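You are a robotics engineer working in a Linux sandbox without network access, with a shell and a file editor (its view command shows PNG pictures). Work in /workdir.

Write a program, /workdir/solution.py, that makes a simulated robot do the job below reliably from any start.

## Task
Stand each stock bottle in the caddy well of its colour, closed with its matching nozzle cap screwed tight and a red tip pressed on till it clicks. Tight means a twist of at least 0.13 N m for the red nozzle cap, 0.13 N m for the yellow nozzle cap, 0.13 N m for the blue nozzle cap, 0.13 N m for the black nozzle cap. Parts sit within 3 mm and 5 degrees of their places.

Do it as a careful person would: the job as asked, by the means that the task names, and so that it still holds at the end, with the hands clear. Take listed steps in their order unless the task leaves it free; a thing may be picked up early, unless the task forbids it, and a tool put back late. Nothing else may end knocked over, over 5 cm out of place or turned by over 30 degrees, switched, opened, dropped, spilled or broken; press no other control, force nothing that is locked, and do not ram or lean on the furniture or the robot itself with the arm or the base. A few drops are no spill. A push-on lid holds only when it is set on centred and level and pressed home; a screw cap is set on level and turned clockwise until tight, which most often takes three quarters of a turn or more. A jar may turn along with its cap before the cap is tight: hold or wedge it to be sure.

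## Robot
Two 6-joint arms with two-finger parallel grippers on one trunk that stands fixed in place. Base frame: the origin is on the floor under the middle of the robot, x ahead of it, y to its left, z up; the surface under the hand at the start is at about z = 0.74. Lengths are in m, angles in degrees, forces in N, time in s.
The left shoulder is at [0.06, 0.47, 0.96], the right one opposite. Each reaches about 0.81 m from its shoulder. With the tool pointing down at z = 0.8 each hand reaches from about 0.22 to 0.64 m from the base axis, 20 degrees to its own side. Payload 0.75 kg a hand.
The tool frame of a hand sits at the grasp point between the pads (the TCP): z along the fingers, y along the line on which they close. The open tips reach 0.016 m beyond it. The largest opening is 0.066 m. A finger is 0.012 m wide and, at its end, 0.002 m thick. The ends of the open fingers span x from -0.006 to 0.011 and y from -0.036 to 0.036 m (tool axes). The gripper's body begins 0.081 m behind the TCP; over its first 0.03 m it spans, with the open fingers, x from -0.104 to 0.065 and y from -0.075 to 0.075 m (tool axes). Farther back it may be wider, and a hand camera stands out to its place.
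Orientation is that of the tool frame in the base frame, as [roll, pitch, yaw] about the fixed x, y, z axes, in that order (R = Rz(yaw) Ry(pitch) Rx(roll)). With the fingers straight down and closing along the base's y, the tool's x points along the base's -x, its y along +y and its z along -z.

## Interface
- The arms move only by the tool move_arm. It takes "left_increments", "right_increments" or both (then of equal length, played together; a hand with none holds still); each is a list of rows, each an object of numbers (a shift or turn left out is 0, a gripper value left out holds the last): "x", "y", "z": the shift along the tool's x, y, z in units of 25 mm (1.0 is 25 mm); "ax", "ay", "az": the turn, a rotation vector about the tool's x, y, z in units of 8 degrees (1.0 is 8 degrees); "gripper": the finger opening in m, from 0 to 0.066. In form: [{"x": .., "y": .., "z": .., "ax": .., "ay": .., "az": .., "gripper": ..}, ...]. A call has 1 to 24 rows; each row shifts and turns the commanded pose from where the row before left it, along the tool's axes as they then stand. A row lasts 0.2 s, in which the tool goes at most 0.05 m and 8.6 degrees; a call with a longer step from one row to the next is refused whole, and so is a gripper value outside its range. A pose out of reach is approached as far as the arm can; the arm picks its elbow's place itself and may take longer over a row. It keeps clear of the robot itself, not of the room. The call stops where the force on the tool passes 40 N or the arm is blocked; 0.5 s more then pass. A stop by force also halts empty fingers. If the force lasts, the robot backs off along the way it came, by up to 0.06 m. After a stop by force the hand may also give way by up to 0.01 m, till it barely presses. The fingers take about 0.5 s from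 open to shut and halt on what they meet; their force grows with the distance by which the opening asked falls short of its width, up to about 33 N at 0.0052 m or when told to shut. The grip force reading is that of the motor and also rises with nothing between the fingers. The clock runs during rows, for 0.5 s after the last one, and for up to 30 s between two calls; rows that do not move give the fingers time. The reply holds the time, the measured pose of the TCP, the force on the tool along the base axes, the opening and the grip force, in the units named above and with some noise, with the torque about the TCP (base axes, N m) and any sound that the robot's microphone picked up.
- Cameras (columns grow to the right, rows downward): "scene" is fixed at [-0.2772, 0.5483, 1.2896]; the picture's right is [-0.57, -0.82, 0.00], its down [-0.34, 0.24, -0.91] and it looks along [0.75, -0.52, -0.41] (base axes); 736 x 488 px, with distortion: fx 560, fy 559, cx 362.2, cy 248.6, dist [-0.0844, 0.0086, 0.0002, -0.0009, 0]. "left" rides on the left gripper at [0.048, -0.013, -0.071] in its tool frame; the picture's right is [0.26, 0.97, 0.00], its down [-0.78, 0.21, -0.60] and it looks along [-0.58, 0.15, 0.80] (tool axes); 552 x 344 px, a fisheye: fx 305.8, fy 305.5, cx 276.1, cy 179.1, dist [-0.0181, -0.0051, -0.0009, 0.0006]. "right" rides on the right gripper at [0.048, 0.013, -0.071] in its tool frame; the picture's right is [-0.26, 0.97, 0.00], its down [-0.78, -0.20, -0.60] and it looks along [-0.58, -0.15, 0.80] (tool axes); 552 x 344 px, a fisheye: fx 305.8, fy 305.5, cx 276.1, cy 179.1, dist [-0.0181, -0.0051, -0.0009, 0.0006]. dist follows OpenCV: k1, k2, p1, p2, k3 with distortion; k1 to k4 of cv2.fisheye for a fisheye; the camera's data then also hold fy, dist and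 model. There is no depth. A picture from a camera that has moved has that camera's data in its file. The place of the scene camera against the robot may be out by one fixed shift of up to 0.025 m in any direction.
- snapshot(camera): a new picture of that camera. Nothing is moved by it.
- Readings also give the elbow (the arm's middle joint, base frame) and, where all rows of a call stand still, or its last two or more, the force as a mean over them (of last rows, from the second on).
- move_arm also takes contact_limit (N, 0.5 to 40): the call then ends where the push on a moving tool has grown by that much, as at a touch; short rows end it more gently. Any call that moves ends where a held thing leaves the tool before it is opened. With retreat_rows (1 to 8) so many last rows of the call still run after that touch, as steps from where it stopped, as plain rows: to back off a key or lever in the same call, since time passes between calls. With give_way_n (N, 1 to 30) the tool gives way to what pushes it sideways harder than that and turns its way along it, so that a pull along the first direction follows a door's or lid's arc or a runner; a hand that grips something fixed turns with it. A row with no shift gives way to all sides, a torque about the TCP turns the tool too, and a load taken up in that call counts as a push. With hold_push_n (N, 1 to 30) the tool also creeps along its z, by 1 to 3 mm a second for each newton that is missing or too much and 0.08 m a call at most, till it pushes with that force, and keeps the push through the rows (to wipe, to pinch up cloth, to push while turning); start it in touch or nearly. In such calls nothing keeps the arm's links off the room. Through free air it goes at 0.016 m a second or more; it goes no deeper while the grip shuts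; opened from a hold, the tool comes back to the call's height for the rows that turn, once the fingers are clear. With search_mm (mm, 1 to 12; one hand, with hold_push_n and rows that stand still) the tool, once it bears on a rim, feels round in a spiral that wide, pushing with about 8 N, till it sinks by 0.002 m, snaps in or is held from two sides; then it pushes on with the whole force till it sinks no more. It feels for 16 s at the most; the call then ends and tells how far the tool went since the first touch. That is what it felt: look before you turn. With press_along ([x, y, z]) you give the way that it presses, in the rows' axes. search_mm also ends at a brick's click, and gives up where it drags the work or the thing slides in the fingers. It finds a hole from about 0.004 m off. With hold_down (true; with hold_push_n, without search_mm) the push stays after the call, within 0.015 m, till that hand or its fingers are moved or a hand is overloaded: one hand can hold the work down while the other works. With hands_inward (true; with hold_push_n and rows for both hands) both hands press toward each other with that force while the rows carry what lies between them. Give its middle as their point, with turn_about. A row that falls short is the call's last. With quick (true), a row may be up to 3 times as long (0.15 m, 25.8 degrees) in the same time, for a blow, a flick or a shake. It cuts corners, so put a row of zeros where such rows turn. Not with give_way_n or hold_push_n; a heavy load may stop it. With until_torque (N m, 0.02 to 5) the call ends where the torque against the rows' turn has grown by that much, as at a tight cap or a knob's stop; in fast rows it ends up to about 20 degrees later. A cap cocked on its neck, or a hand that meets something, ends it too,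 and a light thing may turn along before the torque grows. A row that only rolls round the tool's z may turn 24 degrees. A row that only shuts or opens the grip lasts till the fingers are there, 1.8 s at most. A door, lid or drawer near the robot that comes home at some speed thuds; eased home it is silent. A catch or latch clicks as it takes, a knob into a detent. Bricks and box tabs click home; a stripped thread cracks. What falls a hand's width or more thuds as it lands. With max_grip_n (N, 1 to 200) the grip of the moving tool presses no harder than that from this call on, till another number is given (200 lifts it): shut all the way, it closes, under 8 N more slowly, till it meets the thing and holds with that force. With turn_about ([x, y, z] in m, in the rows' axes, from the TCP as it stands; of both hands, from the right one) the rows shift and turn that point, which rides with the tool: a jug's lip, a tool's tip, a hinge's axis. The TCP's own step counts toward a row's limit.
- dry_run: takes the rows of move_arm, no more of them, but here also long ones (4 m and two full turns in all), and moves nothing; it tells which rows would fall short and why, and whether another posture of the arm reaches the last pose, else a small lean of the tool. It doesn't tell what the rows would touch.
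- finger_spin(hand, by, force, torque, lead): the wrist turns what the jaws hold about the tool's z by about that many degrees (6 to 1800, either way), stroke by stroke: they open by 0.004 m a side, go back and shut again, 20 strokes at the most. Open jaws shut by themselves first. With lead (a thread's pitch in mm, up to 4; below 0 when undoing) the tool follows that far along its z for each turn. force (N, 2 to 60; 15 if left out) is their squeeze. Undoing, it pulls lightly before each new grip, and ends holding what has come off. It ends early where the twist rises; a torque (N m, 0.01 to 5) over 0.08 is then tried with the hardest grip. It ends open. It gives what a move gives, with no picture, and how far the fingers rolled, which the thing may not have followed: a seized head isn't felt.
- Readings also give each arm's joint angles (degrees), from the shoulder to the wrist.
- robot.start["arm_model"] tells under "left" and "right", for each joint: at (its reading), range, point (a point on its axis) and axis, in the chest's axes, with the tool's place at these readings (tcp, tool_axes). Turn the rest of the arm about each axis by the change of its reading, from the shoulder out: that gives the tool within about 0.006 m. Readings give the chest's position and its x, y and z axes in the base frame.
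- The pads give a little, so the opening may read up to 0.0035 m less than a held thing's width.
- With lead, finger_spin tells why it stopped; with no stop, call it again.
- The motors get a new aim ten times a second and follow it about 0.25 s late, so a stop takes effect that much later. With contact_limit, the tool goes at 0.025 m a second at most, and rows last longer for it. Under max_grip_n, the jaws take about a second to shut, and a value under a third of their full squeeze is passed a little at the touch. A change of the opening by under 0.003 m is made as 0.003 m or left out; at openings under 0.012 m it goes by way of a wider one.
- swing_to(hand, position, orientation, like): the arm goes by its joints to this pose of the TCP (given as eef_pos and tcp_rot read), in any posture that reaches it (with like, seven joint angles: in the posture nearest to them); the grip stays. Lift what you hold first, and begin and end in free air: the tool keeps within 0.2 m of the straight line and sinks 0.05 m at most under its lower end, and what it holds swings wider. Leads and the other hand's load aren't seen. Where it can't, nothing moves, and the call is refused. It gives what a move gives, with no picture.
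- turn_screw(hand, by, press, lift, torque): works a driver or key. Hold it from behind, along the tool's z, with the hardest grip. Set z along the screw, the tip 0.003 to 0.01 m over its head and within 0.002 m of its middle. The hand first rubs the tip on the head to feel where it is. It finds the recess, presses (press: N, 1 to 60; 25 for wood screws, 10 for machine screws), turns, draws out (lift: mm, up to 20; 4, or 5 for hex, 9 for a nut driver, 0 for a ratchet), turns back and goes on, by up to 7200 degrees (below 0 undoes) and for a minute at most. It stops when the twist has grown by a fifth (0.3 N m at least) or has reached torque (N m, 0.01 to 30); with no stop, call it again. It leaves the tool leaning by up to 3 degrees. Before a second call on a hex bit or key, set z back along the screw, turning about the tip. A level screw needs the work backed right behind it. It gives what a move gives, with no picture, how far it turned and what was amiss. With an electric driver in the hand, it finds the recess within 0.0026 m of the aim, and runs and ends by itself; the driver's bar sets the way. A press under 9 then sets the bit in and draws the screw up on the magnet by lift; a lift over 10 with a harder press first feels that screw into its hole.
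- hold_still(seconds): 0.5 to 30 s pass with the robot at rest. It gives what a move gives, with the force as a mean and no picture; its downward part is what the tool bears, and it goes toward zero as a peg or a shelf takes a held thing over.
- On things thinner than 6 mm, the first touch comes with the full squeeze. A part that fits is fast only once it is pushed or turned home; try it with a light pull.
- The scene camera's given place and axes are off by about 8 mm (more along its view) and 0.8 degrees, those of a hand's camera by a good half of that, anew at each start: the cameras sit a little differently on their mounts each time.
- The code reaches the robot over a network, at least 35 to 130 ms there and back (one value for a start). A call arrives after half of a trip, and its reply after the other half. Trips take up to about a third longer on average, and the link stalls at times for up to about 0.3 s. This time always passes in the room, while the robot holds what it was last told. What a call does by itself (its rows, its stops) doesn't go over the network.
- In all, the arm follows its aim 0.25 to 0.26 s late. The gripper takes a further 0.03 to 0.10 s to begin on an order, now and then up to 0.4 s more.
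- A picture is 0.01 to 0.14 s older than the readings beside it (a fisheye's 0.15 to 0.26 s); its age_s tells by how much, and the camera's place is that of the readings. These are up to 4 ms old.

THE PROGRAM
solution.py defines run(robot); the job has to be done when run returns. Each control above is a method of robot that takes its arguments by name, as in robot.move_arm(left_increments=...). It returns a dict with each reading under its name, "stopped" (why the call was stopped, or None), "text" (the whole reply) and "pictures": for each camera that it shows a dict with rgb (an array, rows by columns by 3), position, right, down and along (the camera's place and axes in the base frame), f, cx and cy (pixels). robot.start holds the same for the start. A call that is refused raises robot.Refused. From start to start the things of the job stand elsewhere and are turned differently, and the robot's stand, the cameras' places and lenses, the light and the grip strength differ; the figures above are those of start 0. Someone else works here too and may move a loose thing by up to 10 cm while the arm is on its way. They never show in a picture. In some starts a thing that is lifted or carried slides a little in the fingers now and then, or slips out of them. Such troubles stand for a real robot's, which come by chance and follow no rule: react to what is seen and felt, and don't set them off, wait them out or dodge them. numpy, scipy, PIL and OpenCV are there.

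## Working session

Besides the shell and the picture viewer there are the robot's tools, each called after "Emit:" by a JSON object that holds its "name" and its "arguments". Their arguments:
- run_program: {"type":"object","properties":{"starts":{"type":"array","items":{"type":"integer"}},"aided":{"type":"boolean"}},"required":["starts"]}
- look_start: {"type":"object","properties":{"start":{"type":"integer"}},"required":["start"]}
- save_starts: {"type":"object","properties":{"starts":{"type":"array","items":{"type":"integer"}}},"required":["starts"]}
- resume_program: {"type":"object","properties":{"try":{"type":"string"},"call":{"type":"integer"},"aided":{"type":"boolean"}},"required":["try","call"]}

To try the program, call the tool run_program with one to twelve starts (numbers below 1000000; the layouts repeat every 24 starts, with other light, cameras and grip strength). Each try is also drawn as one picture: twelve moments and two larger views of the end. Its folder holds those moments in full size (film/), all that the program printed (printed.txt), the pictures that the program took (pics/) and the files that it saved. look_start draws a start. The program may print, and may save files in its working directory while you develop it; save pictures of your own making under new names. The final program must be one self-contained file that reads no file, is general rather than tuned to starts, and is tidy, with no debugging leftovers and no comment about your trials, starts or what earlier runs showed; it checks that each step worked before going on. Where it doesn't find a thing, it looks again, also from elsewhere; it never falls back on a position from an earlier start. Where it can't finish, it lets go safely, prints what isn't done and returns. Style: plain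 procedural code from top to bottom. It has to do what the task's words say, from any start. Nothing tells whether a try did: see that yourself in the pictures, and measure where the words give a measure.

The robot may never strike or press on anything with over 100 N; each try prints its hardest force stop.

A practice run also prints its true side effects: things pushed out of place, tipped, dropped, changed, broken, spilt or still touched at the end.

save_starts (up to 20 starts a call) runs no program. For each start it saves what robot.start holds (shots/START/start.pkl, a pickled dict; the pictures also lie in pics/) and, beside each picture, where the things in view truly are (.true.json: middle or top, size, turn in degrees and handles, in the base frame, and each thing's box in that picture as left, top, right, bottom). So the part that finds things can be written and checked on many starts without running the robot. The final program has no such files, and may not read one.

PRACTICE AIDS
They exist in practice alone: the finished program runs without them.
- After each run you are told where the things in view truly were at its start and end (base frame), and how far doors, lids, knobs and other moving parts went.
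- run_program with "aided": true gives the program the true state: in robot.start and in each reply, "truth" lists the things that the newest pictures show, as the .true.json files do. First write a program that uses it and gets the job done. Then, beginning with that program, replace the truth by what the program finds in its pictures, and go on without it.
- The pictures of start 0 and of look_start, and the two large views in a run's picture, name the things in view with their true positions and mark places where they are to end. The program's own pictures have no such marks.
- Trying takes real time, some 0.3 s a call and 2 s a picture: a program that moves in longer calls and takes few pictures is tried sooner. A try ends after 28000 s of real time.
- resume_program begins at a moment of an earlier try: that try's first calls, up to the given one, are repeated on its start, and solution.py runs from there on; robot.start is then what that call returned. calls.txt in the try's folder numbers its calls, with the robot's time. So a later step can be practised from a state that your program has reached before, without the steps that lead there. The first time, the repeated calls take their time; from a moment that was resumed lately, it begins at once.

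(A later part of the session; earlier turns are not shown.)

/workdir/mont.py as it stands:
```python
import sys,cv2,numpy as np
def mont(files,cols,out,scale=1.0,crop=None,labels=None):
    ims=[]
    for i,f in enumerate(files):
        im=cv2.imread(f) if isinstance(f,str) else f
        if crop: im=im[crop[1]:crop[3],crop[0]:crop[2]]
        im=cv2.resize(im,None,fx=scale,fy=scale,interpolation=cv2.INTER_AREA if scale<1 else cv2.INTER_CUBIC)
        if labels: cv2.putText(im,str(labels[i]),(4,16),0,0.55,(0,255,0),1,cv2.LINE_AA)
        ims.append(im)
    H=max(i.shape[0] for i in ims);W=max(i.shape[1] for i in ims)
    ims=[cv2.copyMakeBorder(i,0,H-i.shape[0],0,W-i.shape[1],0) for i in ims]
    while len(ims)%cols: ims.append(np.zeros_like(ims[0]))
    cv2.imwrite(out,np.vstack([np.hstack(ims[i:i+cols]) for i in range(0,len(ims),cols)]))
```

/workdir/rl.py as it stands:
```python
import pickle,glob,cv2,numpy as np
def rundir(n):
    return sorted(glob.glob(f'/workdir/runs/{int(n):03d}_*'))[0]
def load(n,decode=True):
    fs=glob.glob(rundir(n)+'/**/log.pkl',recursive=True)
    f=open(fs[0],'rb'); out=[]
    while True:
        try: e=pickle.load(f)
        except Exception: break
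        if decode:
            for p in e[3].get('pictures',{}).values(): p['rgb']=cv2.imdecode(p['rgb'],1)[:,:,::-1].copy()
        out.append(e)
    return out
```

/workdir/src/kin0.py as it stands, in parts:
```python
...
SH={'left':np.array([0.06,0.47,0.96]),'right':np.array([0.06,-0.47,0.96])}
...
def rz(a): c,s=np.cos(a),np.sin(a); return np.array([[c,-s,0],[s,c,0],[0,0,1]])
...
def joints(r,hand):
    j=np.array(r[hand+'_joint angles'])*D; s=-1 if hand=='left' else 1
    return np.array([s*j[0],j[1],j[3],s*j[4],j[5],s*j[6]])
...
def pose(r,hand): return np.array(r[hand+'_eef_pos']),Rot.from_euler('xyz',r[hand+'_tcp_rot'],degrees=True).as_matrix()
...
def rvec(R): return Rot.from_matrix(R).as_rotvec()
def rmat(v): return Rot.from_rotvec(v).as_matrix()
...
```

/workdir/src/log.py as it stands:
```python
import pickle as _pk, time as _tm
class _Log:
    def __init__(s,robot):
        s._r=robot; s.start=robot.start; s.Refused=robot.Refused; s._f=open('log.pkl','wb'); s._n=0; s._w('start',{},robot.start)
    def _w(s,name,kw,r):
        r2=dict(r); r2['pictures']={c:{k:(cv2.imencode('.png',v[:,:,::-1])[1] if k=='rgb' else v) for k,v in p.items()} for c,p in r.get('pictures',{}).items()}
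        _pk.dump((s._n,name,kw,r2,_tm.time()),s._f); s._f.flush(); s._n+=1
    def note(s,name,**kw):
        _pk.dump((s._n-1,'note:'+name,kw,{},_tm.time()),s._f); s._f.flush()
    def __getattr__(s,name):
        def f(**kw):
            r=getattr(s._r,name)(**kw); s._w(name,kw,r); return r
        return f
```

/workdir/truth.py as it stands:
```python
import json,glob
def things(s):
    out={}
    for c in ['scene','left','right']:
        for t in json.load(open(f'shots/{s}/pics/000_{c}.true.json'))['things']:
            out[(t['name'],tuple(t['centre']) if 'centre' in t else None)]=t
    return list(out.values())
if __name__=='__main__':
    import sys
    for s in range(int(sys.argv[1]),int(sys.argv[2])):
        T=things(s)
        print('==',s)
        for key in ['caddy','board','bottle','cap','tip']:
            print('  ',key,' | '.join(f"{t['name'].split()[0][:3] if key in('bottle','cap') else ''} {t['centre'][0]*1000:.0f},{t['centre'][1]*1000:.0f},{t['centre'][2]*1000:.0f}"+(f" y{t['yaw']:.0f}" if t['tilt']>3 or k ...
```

View /workdir/v/a.png

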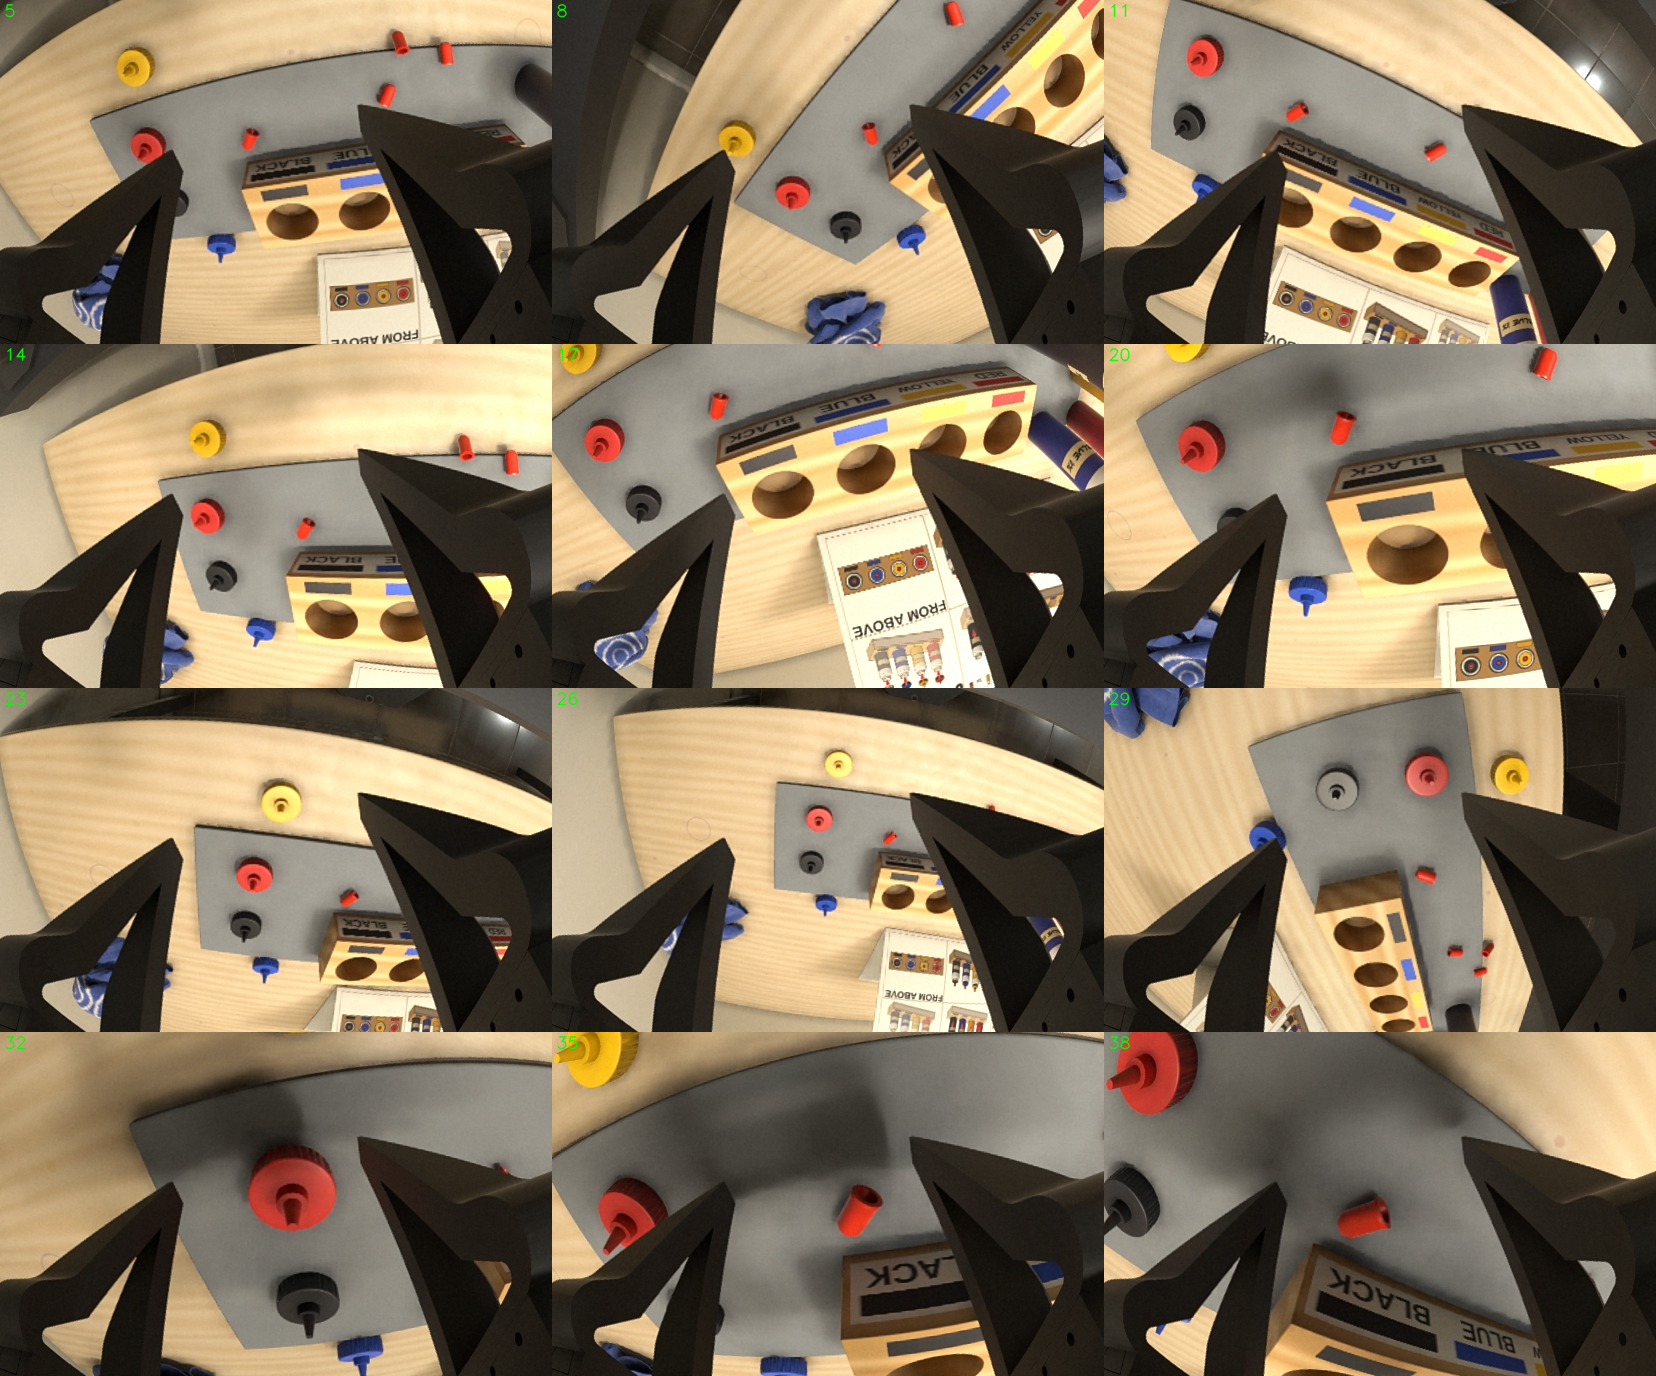

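View /workdir/v/b.png

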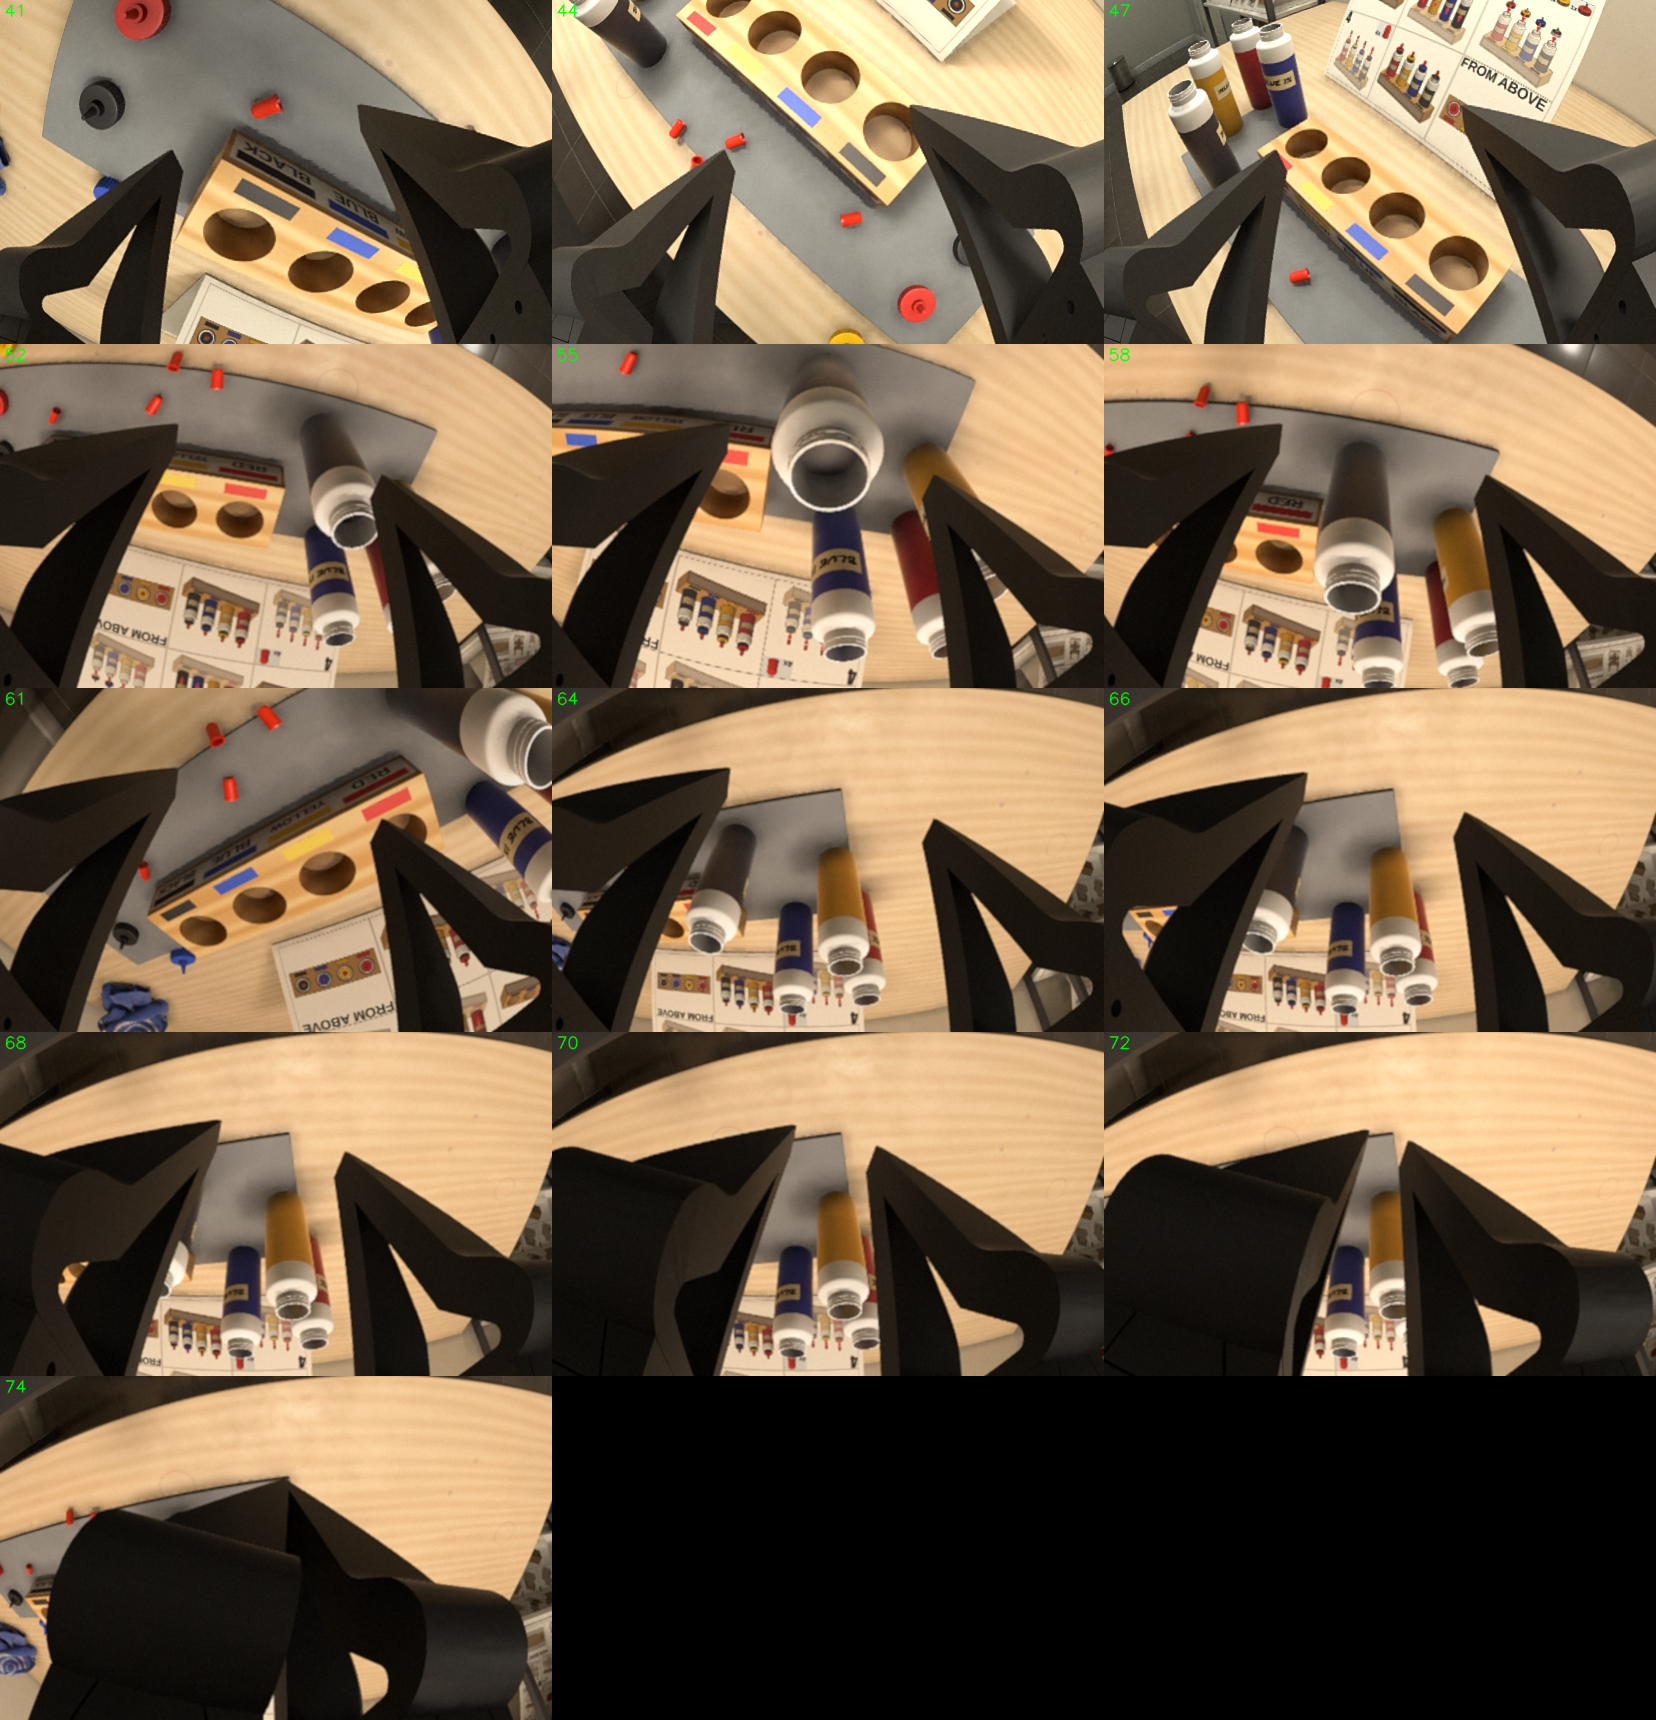

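```bash
cd /workdir; cat > cam0.py <<'E'
exec(open('/workdir/src/kin0.py').read())
def campose(p): return np.array(p['position'],float),np.array([p['right'],p['down'],p['along']],float).T
def proj(p,X,C=None):
    c,R=C if C is not None else campose(p)
    Y=(np.asarray(X)-c)@R; k=p['dist']
    if p['model']=='fisheye':
        r=np.hypot(Y[...,0],Y[...,1])+1e-12; t=np.arctan2(r,Y[...,2]); t2=t*t
        s=t*(1+t2*(k[0]+t2*(k[1]+t2*(k[2]+t2*k[3]))))/r
        return np.stack([p['cx']+p['f']*s*Y[...,0],p['cy']+p['fy']*s*Y[...,1]],-1)
    x=Y[...,0]/Y[...,2];y=Y[...,1]/Y[...,2];r2=x*x+y*y;s=1+r2*(k[0]+r2*(k[1]+r2*k[4]))
    return np.stack([p['cx']+p['f']*(x*s+2*k[2]*x*y+k[3]*(r2+2*x*x)),p['cy']+p['fy']*(y*s+k[2]*(r2+2*y*y)+2*k[3]*x*y)],-1)
def circ(c,r,n=60,R=np.eye(3)):
    a=np.linspace(0,2*np.pi,n); return np.array(c)+r*np.stack([np.cos(a),np.sin(a),0*a],1)@R.T
def seg(a,b,n=30): return np.linspace(a,b,n)
def rect(c,w,h,R):
    P=[np.array(c)+R@[sx*w/2,sy*h/2,0] for sx,sy in[(1,1),(1,-1),(-1,-1),(-1,1),(1,1)]]
    return np.vstack([seg(P[i],P[i+1]) for i in range(4)])
def draw(im,p,X,C=None,col=(0,255,0),s=1):
    U=(proj(p,X,C)+0.5)*s-0.5
    cv2.polylines(im,[np.round(U*16).astype(np.int32)],False,col,1,cv2.LINE_AA,4)
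E
python3 -c "
from rl import *; from mont import *; from cam0 import *
import glob
ims=[]
for d in ['3','27','51']:
  import rl; rl.rundir=lambda n:'/workdir/runs/006_start'+d
  L=rl.load(6)
  T=L[0][3]['truth']
  for e in L:
    if e[0] in (11,47,61):
      p=list(e[3]['pictures'].values())[0]; im=p['rgb'][:,:,::-1].copy()
      for t in T:
        c=np.array(t['centre']);R=rz(t['yaw']*D)
        if 'caddy' in t['name']:
          draw(im,p,rect(c+[0,0,0.024],.304,.088,R))
          for k in (-1.5,-.5,.5,1.5): draw(im,p,circ(c+R@[k*0.072,0.008,0.024],0.027))
        if 'board' in t['name']: draw(im,p,rect(c+[0,0,0.005],.64,.2,R))
        if 'cap' in t['name']: draw(im,p,circ(c+[0,0,-0.005],0.019))
        if 'stock bottle' in t['name']: draw(im,p,circ(c+[0,0,0.081],0.016))
      ims.append(im)
mont(ims,3,'v/a.png')
"
```

```text
(no output)
```

View /workdir/v/a.png

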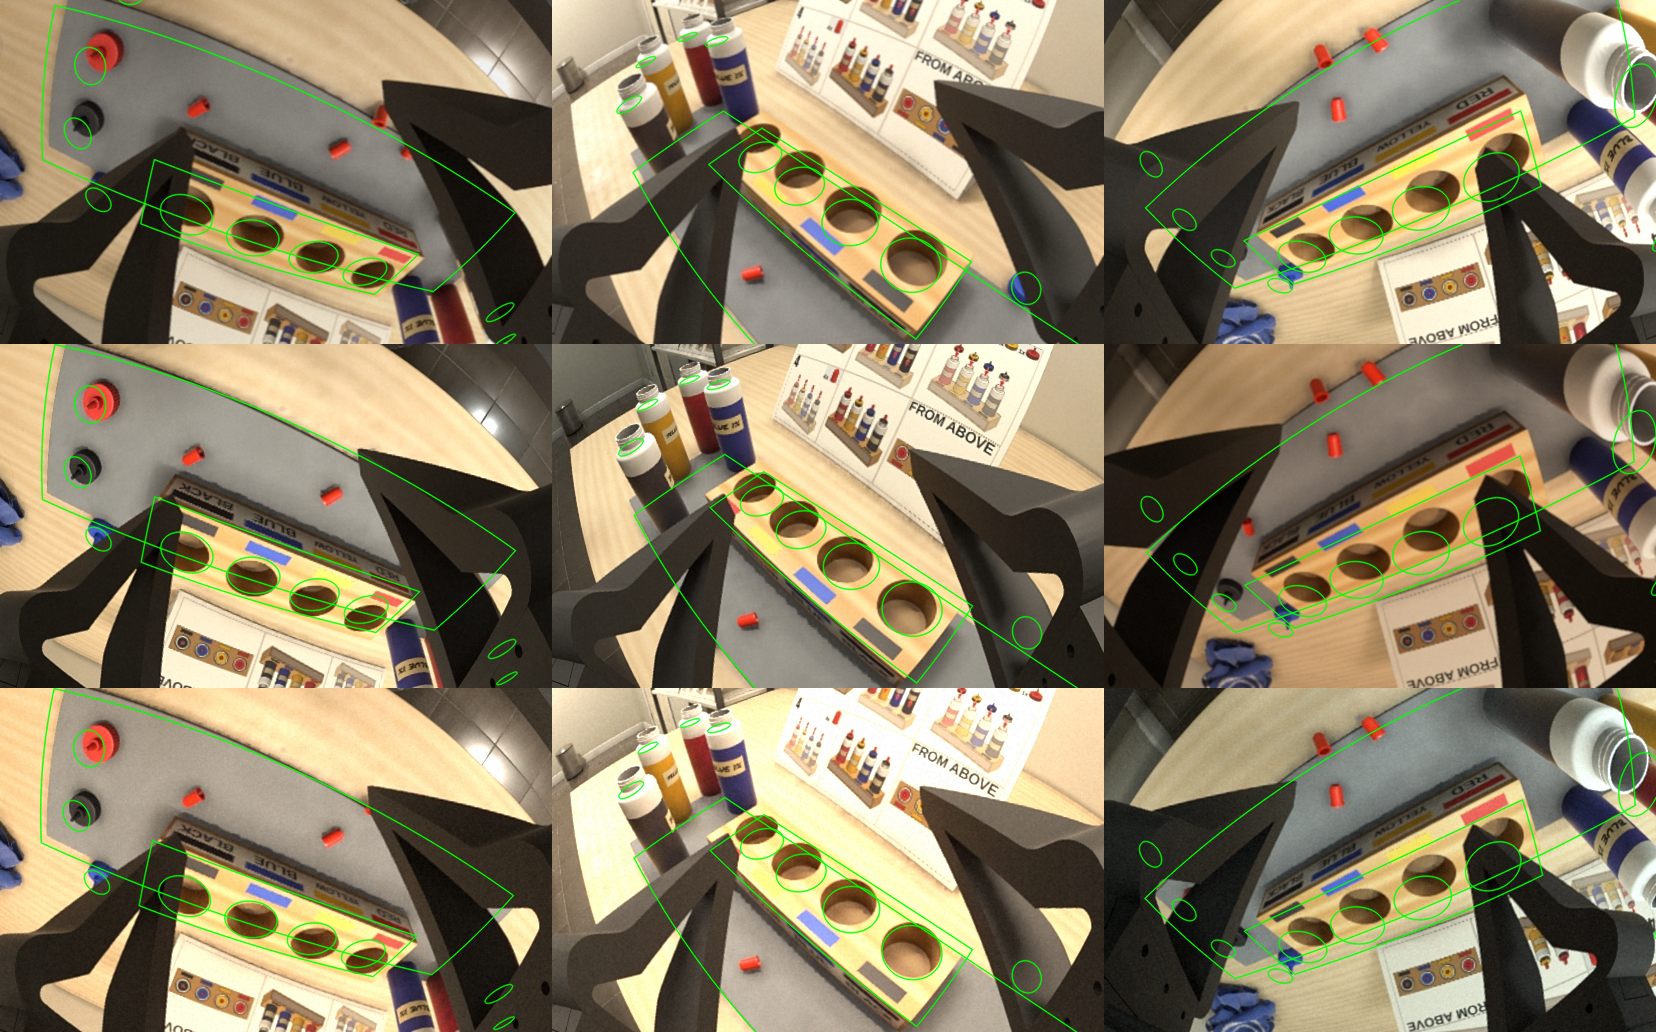

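```bash
cd /workdir; python3 -c "
from cam0 import *; import pickle; from mont import *
for s in [0,1,2,3,27]:
    S=pickle.load(open(f'shots/{s}/start.pkl','rb'))
    for h in SH:
        p,R=pose(S,h); P=S['pictures'][h]; c,Rc=campose(P)
        print(s,h,np.round((c-p)@R*1000,1),np.round(R.T@Rc[:,2],3),np.round(R.T@Rc[:,0],3),P['f'],P['fy'],P['cx'],P['cy'],P['dist'])
def g(f,box,s):
    im=cv2.imread(f)[box[1]:box[3],box[0]:box[2]]; im=(255*(im/255.)**0.55).astype(np.uint8); return cv2.resize(im,None,fx=s,fy=s,interpolation=cv2.INTER_CUBIC)
mont([g('shots/2/pics/000_scene.png',(340,0,510,170),3.5),g('shots/16/pics/000_scene.png',(225,60,425,265),2.9),g('shots/5/pics/000_scene.png',(300,40,490,235),3.05)],3,'v/a.png')
a=cv2.imread('v/a.png'); b=np.hstack([g('runs/006_start51/pics/'+sorted(__import__('os').listdir('runs/006_start51/pics'))[k],(0,0,552,344),1.6) for k in (19,33)])
mont([a,b],1,'v/a.png')
"
```

```text
0 left [ 47.8 -13.8 -70.3] [-0.577  0.152  0.802] [0.256 0.967 0.001] 305.8 305.5 276.1 179.1 [-0.0181 -0.0051 -0.0009  0.0006]
0 right [ 48.3  12.7 -71.9] [-0.577 -0.152  0.803] [-0.255  0.967  0.   ] 305.8 305.5 276.1 179.1 [-0.0181 -0.0051 -0.0009  0.0006]
1 left [ 49.  -12.8 -70.3] [-0.577  0.153  0.802] [ 0.257  0.967 -0.   ] 305.8 305.5 276.1 179.1 [-0.0181 -0.0051 -0.0009  0.0006]
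1 right [ 48.   13.1 -71.5] [-0.578 -0.152  0.802] [-0.255  0.967 -0.   ] 305.8 305.5 276.1 179.1 [-0.0181 -0.0051 -0.0009  0.0006]
2 left [ 49.1 -13.1 -70.4] [-0.577  0.151  0.803] [0.256 0.967 0.003] 305.8 305.5 276.1 179.1 [-0.0181 -0.0051 -0.0009  0.0006]
2 right [ 49.2  13.4 -70.9] [-0.576 -0.155  0.802] [-0.257  0.966  0.002] 305.8 305.5 276.1 179.1 [-0.0181 -0.0051 -0.0009  0.0006]
3 left [ 46.8 -12.5 -70.2] [-0.576  0.152  0.804] [0.257 0.967 0.001] 305.8 305.5 276.1 179.1 [-0.0181 -0.0051 -0.0009  0.0006]
3 right [ 48.8  13.  -70.9] [-0.575 -0.153  0.803] [-0.256  0.967  0.001] 305.8 305.5 276.1 179.1 [-0.0181 -0.0051 -0.0009  0.0006]
27 left [ 47.9 -11.8 -70.2] [-0.578  0.154  0.802] [ 0.256  0.967 -0.001] 305.8 305.5 276.1 179.1 [-0.0181 -0.0051 -0.0009  0.0006]
27 right [ 47.7  12.6 -71.7] [-0.577 -0.151  0.802] [-0.255  0.967 -0.002] 305.8 305.5 276.1 179.1 [-0.0181 -0.0051 -0.0009  0.0006]
```

View /workdir/v/a.png

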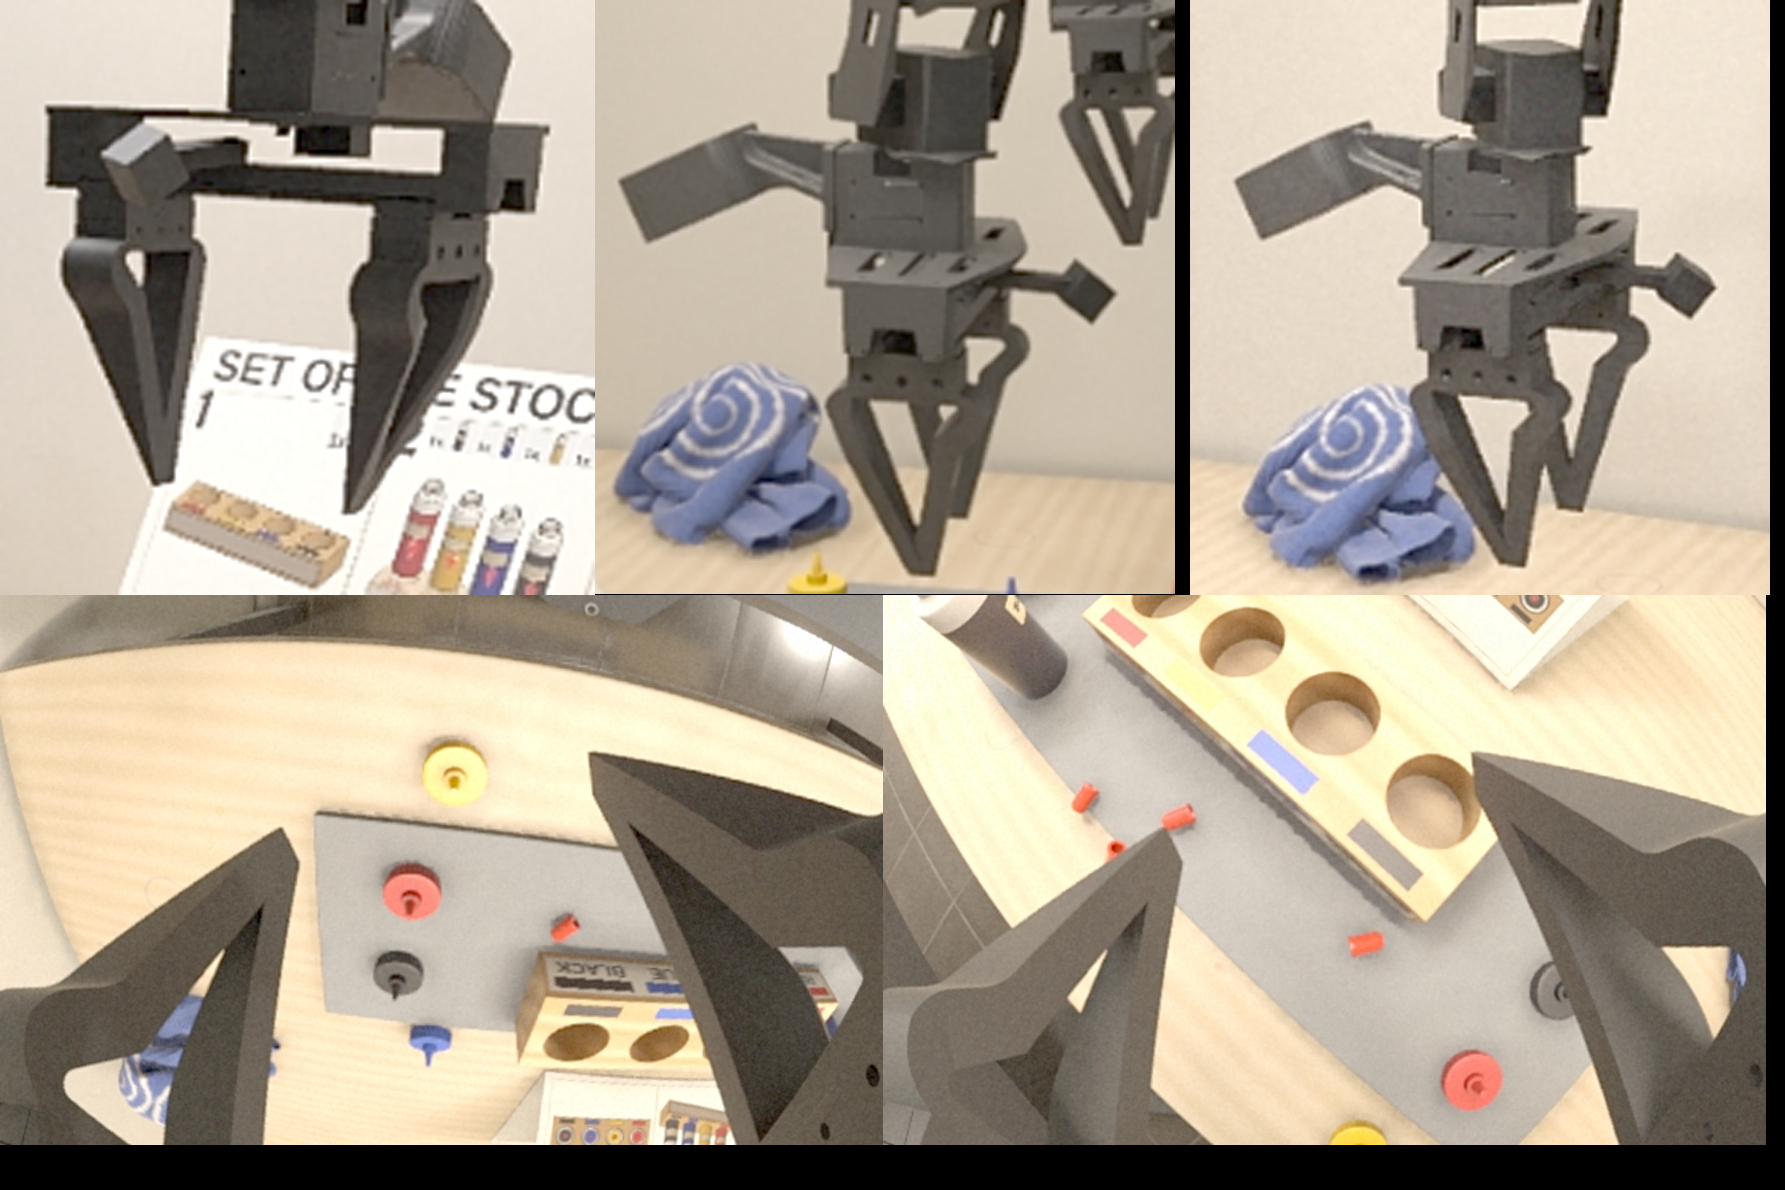

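```bash
cd /workdir
cat > rl.py <<'E'
import pickle,glob,cv2,numpy as np
def rundir(n,s=None):
    return sorted(glob.glob(f'/workdir/runs/{int(n):03d}_*'+('' if s is None else f'start{s}')))[0]
def load(n,s=None,decode=True):
    fs=glob.glob(rundir(n,s)+'/**/log.pkl',recursive=True)
    f=open(fs[0],'rb'); out=[]
    while True:
        try: e=pickle.load(f)
        except Exception: break
        if decode:
            for p in e[3].get('pictures',{}).values(): p['rgb']=cv2.imdecode(p['rgb'],1)[:,:,::-1].copy()
        out.append(e)
    return out
def shots(L):
    out=[];last=None
    for e in L:
        if 'left_eef_pos' in e[3]: last=e[3]
        if e[1]=='snapshot':
            c,p=list(e[3]['pictures'].items())[0]; out.append(dict(n=e[0],hand=c,pic=p,read=last,truth=e[3].get('truth')))
    return out
E
cat > study1.py <<'E'
from rl import *; from cam0 import *; from mont import mont
from scipy.optimize import least_squares
import sys,pickle
G0=np.array([0.072,0.026,0.008,0.152,0.044,0.048,0.009])
def model(T,G,c):
    P=[];Tn=[]
    def add(X,closed=False):
        t=np.gradient(X,axis=0); P.append(X[1:-1]); Tn.append(t[1:-1]/np.linalg.norm(t[1:-1],axis=1)[:,None])
    b=T['grey work board']; R=rz(b['yaw']*D); o=np.array(b['centre'][:2]+[0.74])
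    for ax,sg in[(0,1),(0,-1),(1,1),(1,-1)]:
        h=np.array([.32,.1]); m=np.zeros(3); m[ax]=sg*h[ax]; d=np.zeros(3); d[1-ax]=h[1-ax]
        if ((c-o)@R)[ax]*sg<h[ax] or True: m[2]=G[6]
        add(o+seg(m-d,m+d,int(h[1-ax]*200))@R.T)
    nb=sum(len(x) for x in P)
    k=T['bottle caddy']; R=rz(k['yaw']*D); o=np.array(k['centre'][:2]+[0.74+G[6]+G[5]])
    for ax,sg in[(0,1),(0,-1),(1,1),(1,-1)]:
        h=G[3:5]; m=np.zeros(3); m[ax]=sg*h[ax]; d=np.zeros(3); d[1-ax]=h[1-ax]
        add(o+seg(m-d,m+d,[14,40][ax])@R.T)
    for i in(-1.5,-.5,.5,1.5): add(circ(o+R@[i*G[0],G[2],0],G[1],34))
    return np.vstack(P),np.vstack(Tn),nb
def hidden(X,c,T,nb):
    k=T['bottle caddy']; R=rz(k['yaw']*D); o=np.array(k['centre']); h=np.array(k['size'])/2+0.002
    a=(c-o)@R; d=(X-c)@R
    t1=(-h-a)/d;t2=(h-a)/d; lo=np.minimum(t1,t2).max(1); hi=np.maximum(t1,t2).min(1)
    hid=(lo<hi)&(lo<1); hid[nb:]=False
    for n,t in T.items():
        if 'stock bottle' in n or 'cap' in n:
            for dz in np.linspace(-1,1,9)*t['size'][2]/2:
                o=np.array(t['centre'])+[0,0,dz]; d=X-c; s=np.clip(d@(o-c)/(d*d).sum(1),0,1)
                hid|=np.linalg.norm(c+d*s[:,None]-o,axis=1)<t['size'][0]/2+0.005
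    return hid
def move(C,x): return C[0]+x[:3]*1e-3,rmat(x[3:6]*D)@C[1]
def search(F,U,N,L):
    s=np.arange(-L-1,L+1.01,0.5); Tg=N[:,::-1]*[1,-1]
    pr=0
    for k in(-1.5,0,1.5):
        Q=(U[:,None]+N[:,None]*s[None,:,None]+k*Tg[:,None]).astype(np.float32)
        pr=pr+cv2.remap(F,Q[...,0],Q[...,1],cv2.INTER_LINEAR,borderMode=cv2.BORDER_REPLICATE)/3
    g=np.linalg.norm(pr[:,2:]-pr[:,:-2],axis=2); s=s[1:-1]
    w=g*np.exp(-0.5*(s/(L*0.8))**2); w[:,0]=w[:,-1]=0
    w[:,1:-1]*=(g[:,1:-1]>=g[:,2:])&(g[:,1:-1]>=g[:,:-2])
    i=np.clip(w.argmax(1),1,len(s)-2); r=np.arange(len(i)); a,b,c=g[r,i-1],g[r,i],g[r,i+1]
    return s[i]+0.5*np.clip(0.5*(a-c)/(a-2*b+c-1e-9),-1,1),b*(w.max(1)>0)
def measure(S,C,G,L):
    p=S['pic']; X,Tn,nb=model(S['T'],G,C[0]); U=proj(p,X,C); t=proj(p,X+Tn*1e-4,C)-U; t/=np.linalg.norm(t,axis=1)[:,None]; N=t[:,::-1]*[1,-1]
    ok=(U[:,0]>4)&(U[:,0]<547)&(U[:,1]>4)&(U[:,1]<339)&~hidden(X,C[0],S['T'],nb)
    ui=np.clip(U.round().astype(int),0,[551,343]); ok&=~S['mask'][ui[:,1],ui[:,0]]
    d,g=search(S['F'],U,N,L); ok&=g>4
    return np.where(ok)[0],(U+N*d[:,None])[ok],N[ok],g[ok]
def resid(S,C,G,M):
    X=model(S['T'],G,C[0])[0][M[0]]; return ((proj(S['pic'],X,C)-M[1])*M[2]).sum(1)
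if __name__=='__main__':
  ALL=[]
  for st in (3,27,51):
    L=load(6,st); T={t['name']+(str(i) if 'tip' in t['name'] else ''):t for i,t in enumerate(L[0][3]['truth'])}
    Ss=[s for s in shots(L) if s['hand']!='scene' and s['read'][s['hand']+'_opening']>0.064]
    for h in SH:
        m=np.max([s['pic']['rgb'].max(2) for s in Ss if s['hand']==h],0); m=cv2.dilate((cv2.medianBlur(m,5)<105).astype(np.uint8),np.ones((9,9)))>0
        for s in Ss:
            if s['hand']==h: s['mask']=m
    for S in Ss:
        S['T']=T; S['st']=st; S['F']=cv2.GaussianBlur(S['pic']['rgb'].astype(np.float32),(0,0),0.7); C=campose(S['pic'])
        gx=cv2.Sobel(S['F'],cv2.CV_32F,1,0)/8; gy=cv2.Sobel(S['F'],cv2.CV_32F,0,1)/8
        X,Tn,nb=model(T,G0,C[0]); best=(-1,None)
        U=proj(S['pic'],X,C); t=proj(S['pic'],X+Tn*1e-4,C)-U; t/=np.linalg.norm(t,axis=1)[:,None]; N=t[:,::-1]*[1,-1]; vis=~hidden(X,C[0],T,nb)
        for du in range(-30,31,2):
          for dv in range(-30,31,2):
            V=np.round(U+[du,dv]).astype(int); ok=vis&(V[:,0]>0)&(V[:,0]<551)&(V[:,1]>0)&(V[:,1]<343); V=V[ok]; n=N[ok]
            g=np.linalg.norm(gx[V[:,1],V[:,0]]*n[:,:1]+gy[V[:,1],V[:,0]]*n[:,1:],axis=1)*~S['mask'][V[:,1],V[:,0]]
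            sc=np.minimum(g,25).sum()
            if sc>best[0]: best=(sc,du,dv)
        C=(C[0],C[1]@rmat(np.array([best[2],-best[1],0])/305.))
        for Lr in(10,8,6,4,3,2):
            M=measure(S,C,G0,Lr)
            if len(M[0])<20: break
            r=least_squares(lambda x:np.r_[resid(S,move(C,x),G0,M),x[:3]/10,x[3:]/3],np.zeros(6),loss='soft_l1',f_scale=0.7); C=move(C,r.x)
        S['C']=C; S['M']=M; ALL.append(S)
  ALL=[S for S in ALL if len(S['M'][0])>60]
  G=G0.copy()
  for it in range(6):
    H=np.zeros((7,7));b=np.zeros(7)
    for S in ALL:
        S['M']=M=measure(S,S['C'],G,2.5)
        r=least_squares(lambda x:np.r_[resid(S,move(S['C'],x),G,M),x[:3]/10,x[3:]/3],np.zeros(6),loss='cauchy',f_scale=0.5); S['C']=C=move(S['C'],r.x)
        r0=resid(S,C,G,M); w=1/(1+(r0/0.5)**2)
        Jc=np.stack([resid(S,move(C,e*0.01),G,M)-r0 for e in np.eye(6)],1)/0.01; Jg=np.stack([resid(S,C,G+e*1e-5,M)-r0 for e in np.eye(7)],1)/1e-2
        A=Jc.T@(Jc*w[:,None]); Jg2=Jg-Jc@np.linalg.solve(A,Jc.T@(Jg*w[:,None])); H+=Jg2.T@(Jg2*w[:,None]); b+=Jg2.T@(r0*w); S['cov']=np.linalg.inv(A)*0.25; S['rms']=np.median(abs(r0))
    H[6,6]+=1e6
    G-=np.linalg.solve(H,b)*1e-3; print(np.round(G*1000,2))
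  out=[];ims=[]
  for S in ALL:
    C0=campose(S['pic']); C=S['C']; p,R=pose(S['read'],S['hand'])
    if S['st']==3: print(S['st'],S['n'],S['hand'],len(S['M'][0]),round(S['rms'],2),'dp',np.round((C[0]-C0[0])@R*1000,1),'dr',np.round(rvec(C[1]@C0[1].T)@R/D,2),'sd',np.round(np.sqrt(np.diag(S['cov'])),1)[[0,1,2,5]],np.round(joints(S['read'],S['hand'])/D))
    out.append({k:S[k] for k in('st','n','hand','C','cov','rms','read')}|{'C0':C0})
    im=S['pic']['rgb'][:,:,::-1].copy()
    for u in proj(S['pic'],model(S['T'],G,C[0])[0][S['M'][0]],C): cv2.circle(im,tuple(np.round(u).astype(int)),1,(0,255,0),-1)
    if S['st']==3: ims.append(im)
  pickle.dump(out,open('study1.pkl','wb')); mont(ims,5,'v/a.png',0.65)
E
time python3 study1.py
```

```text
[ 72.99  26.09   7.94 152.38  43.82  48.49   9.  ]
[ 73.67  26.18   7.94 152.75  43.76  48.86   9.  ]
[ 74.26  26.31   7.97 153.06  43.77  49.19   9.  ]
[ 74.6   26.4    7.99 152.93  43.78  49.39   9.  ]
[ 74.72  26.43   8.03 152.33  43.77  49.43   9.  ]
[ 74.76  26.45   8.05 151.82  43.77  49.38   9.  ]
3 5 right 193 0.16 dp [-9.  -5.7  0.2] dr [ 2.14 -0.31 -1.57] sd [0.4 0.5 0.4 0. ] [54. 22. 82.  0. 77. 53.]
3 8 right 131 0.24 dp [-9.5 -5.7  0. ] dr [ 1.32 -1.38 -1.88] sd [0.5 0.6 0.4 0.1] [54. 22. 82.  0. 77. 93.]
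3 11 right 243 0.13 dp [-8.2 -7.8 -3.1] dr [ 1.59  1.35 -1.53] sd [0.4 0.4 0.4 0.1] [54. 22. 82.  0. 77. 14.]
3 14 right 152 0.15 dp [-9.2 -5.4 -1. ] dr [ 2.15 -0.31 -0.95] sd [0.5 0.7 0.6 0.1] [ 53.  37.  60.   3. 104.  52.]
3 17 right 199 0.12 dp [-7.1 -6.7 -0.3] dr [ 1.77  0.19 -2.15] sd [0.4 0.3 0.3 0. ] [48. 20. 90. -1. 53. 48.]
3 20 right 112 0.19 dp [-8.2 -6.9 -2.4] dr [ 1.84  0.37 -1.83] sd [0.3 0.5 0.4 0.1] [44. 35. 75.  0. 71. 44.]
3 23 right 183 0.23 dp [-7.1 -7.2 -2.7] dr [ 1.78  0.62 -1.61] sd [0.5 0.8 0.7 0.1] [ 49.  -7. 121.   0.  67.  30.]
3 26 right 186 0.19 dp [ -9.3 -10.7   0.1] dr [ 1.63  0.44 -1.62] sd [1.2 1.3 1.1 0.1] [ 49. -12.  97.   0.  96.  30.]
3 29 right 278 0.23 dp [-5.1 -7.1 -5.8] dr [-0.67  1.79 -1.7 ] sd [0.4 0.2 0.3 0. ] [ 24.  16.  92.  -0.  74. -66.]
3 41 right 250 0.12 dp [-7.1 -7.7 -3.5] dr [ 1.21  1.62 -1.69] sd [0.2 0.2 0.2 0. ] [43. 28. 85. -0. 70. -2.]
3 44 right 221 0.11 dp [-5.6 -5.4  2.2] dr [ 0.1  -1.56 -2.44] sd [0.4 0.3 0.1 0. ] [ 44.   7. 110.   2.  19. 167.]
3 47 right 220 0.13 dp [-7.5 -8.   3. ] dr [ 1.17 -1.4  -2.21] sd [0.5 0.3 0.5 0. ] [ 44.  11. 130.  -1. -39. 171.]
3 52 left 169 0.21 dp [  6.3 -12.9   0.9] dr [-0.98 -3.84  1.92] sd [0.7 0.6 0.5 0. ] [-54.  20.  75.  -0.  86. -53.]
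3 55 left 69 0.38 dp [8.9 2.7 0.1] dr [ 1.65 -3.96  3.65] sd [1.2 1.3 0.8 0.1] [-43.  20.  85.  -0.  77. -43.]
3 58 left 89 0.1 dp [ 5.9 -6.8  3.5] dr [-0.13 -4.13  2.85] sd [0.7 1.7 1.2 0.1] [-51.   9. 100.  -0.  73. -51.]
3 61 left 228 0.1 dp [  1.9 -11.2  -0.3] dr [-2.8  -2.8   2.25] sd [0.4 0.5 0.4 0.1] [-54.  34.  62.  -0.  85. -10.]
real	0m26.852s
user	0m26.694s
sys	0m0.264s
```

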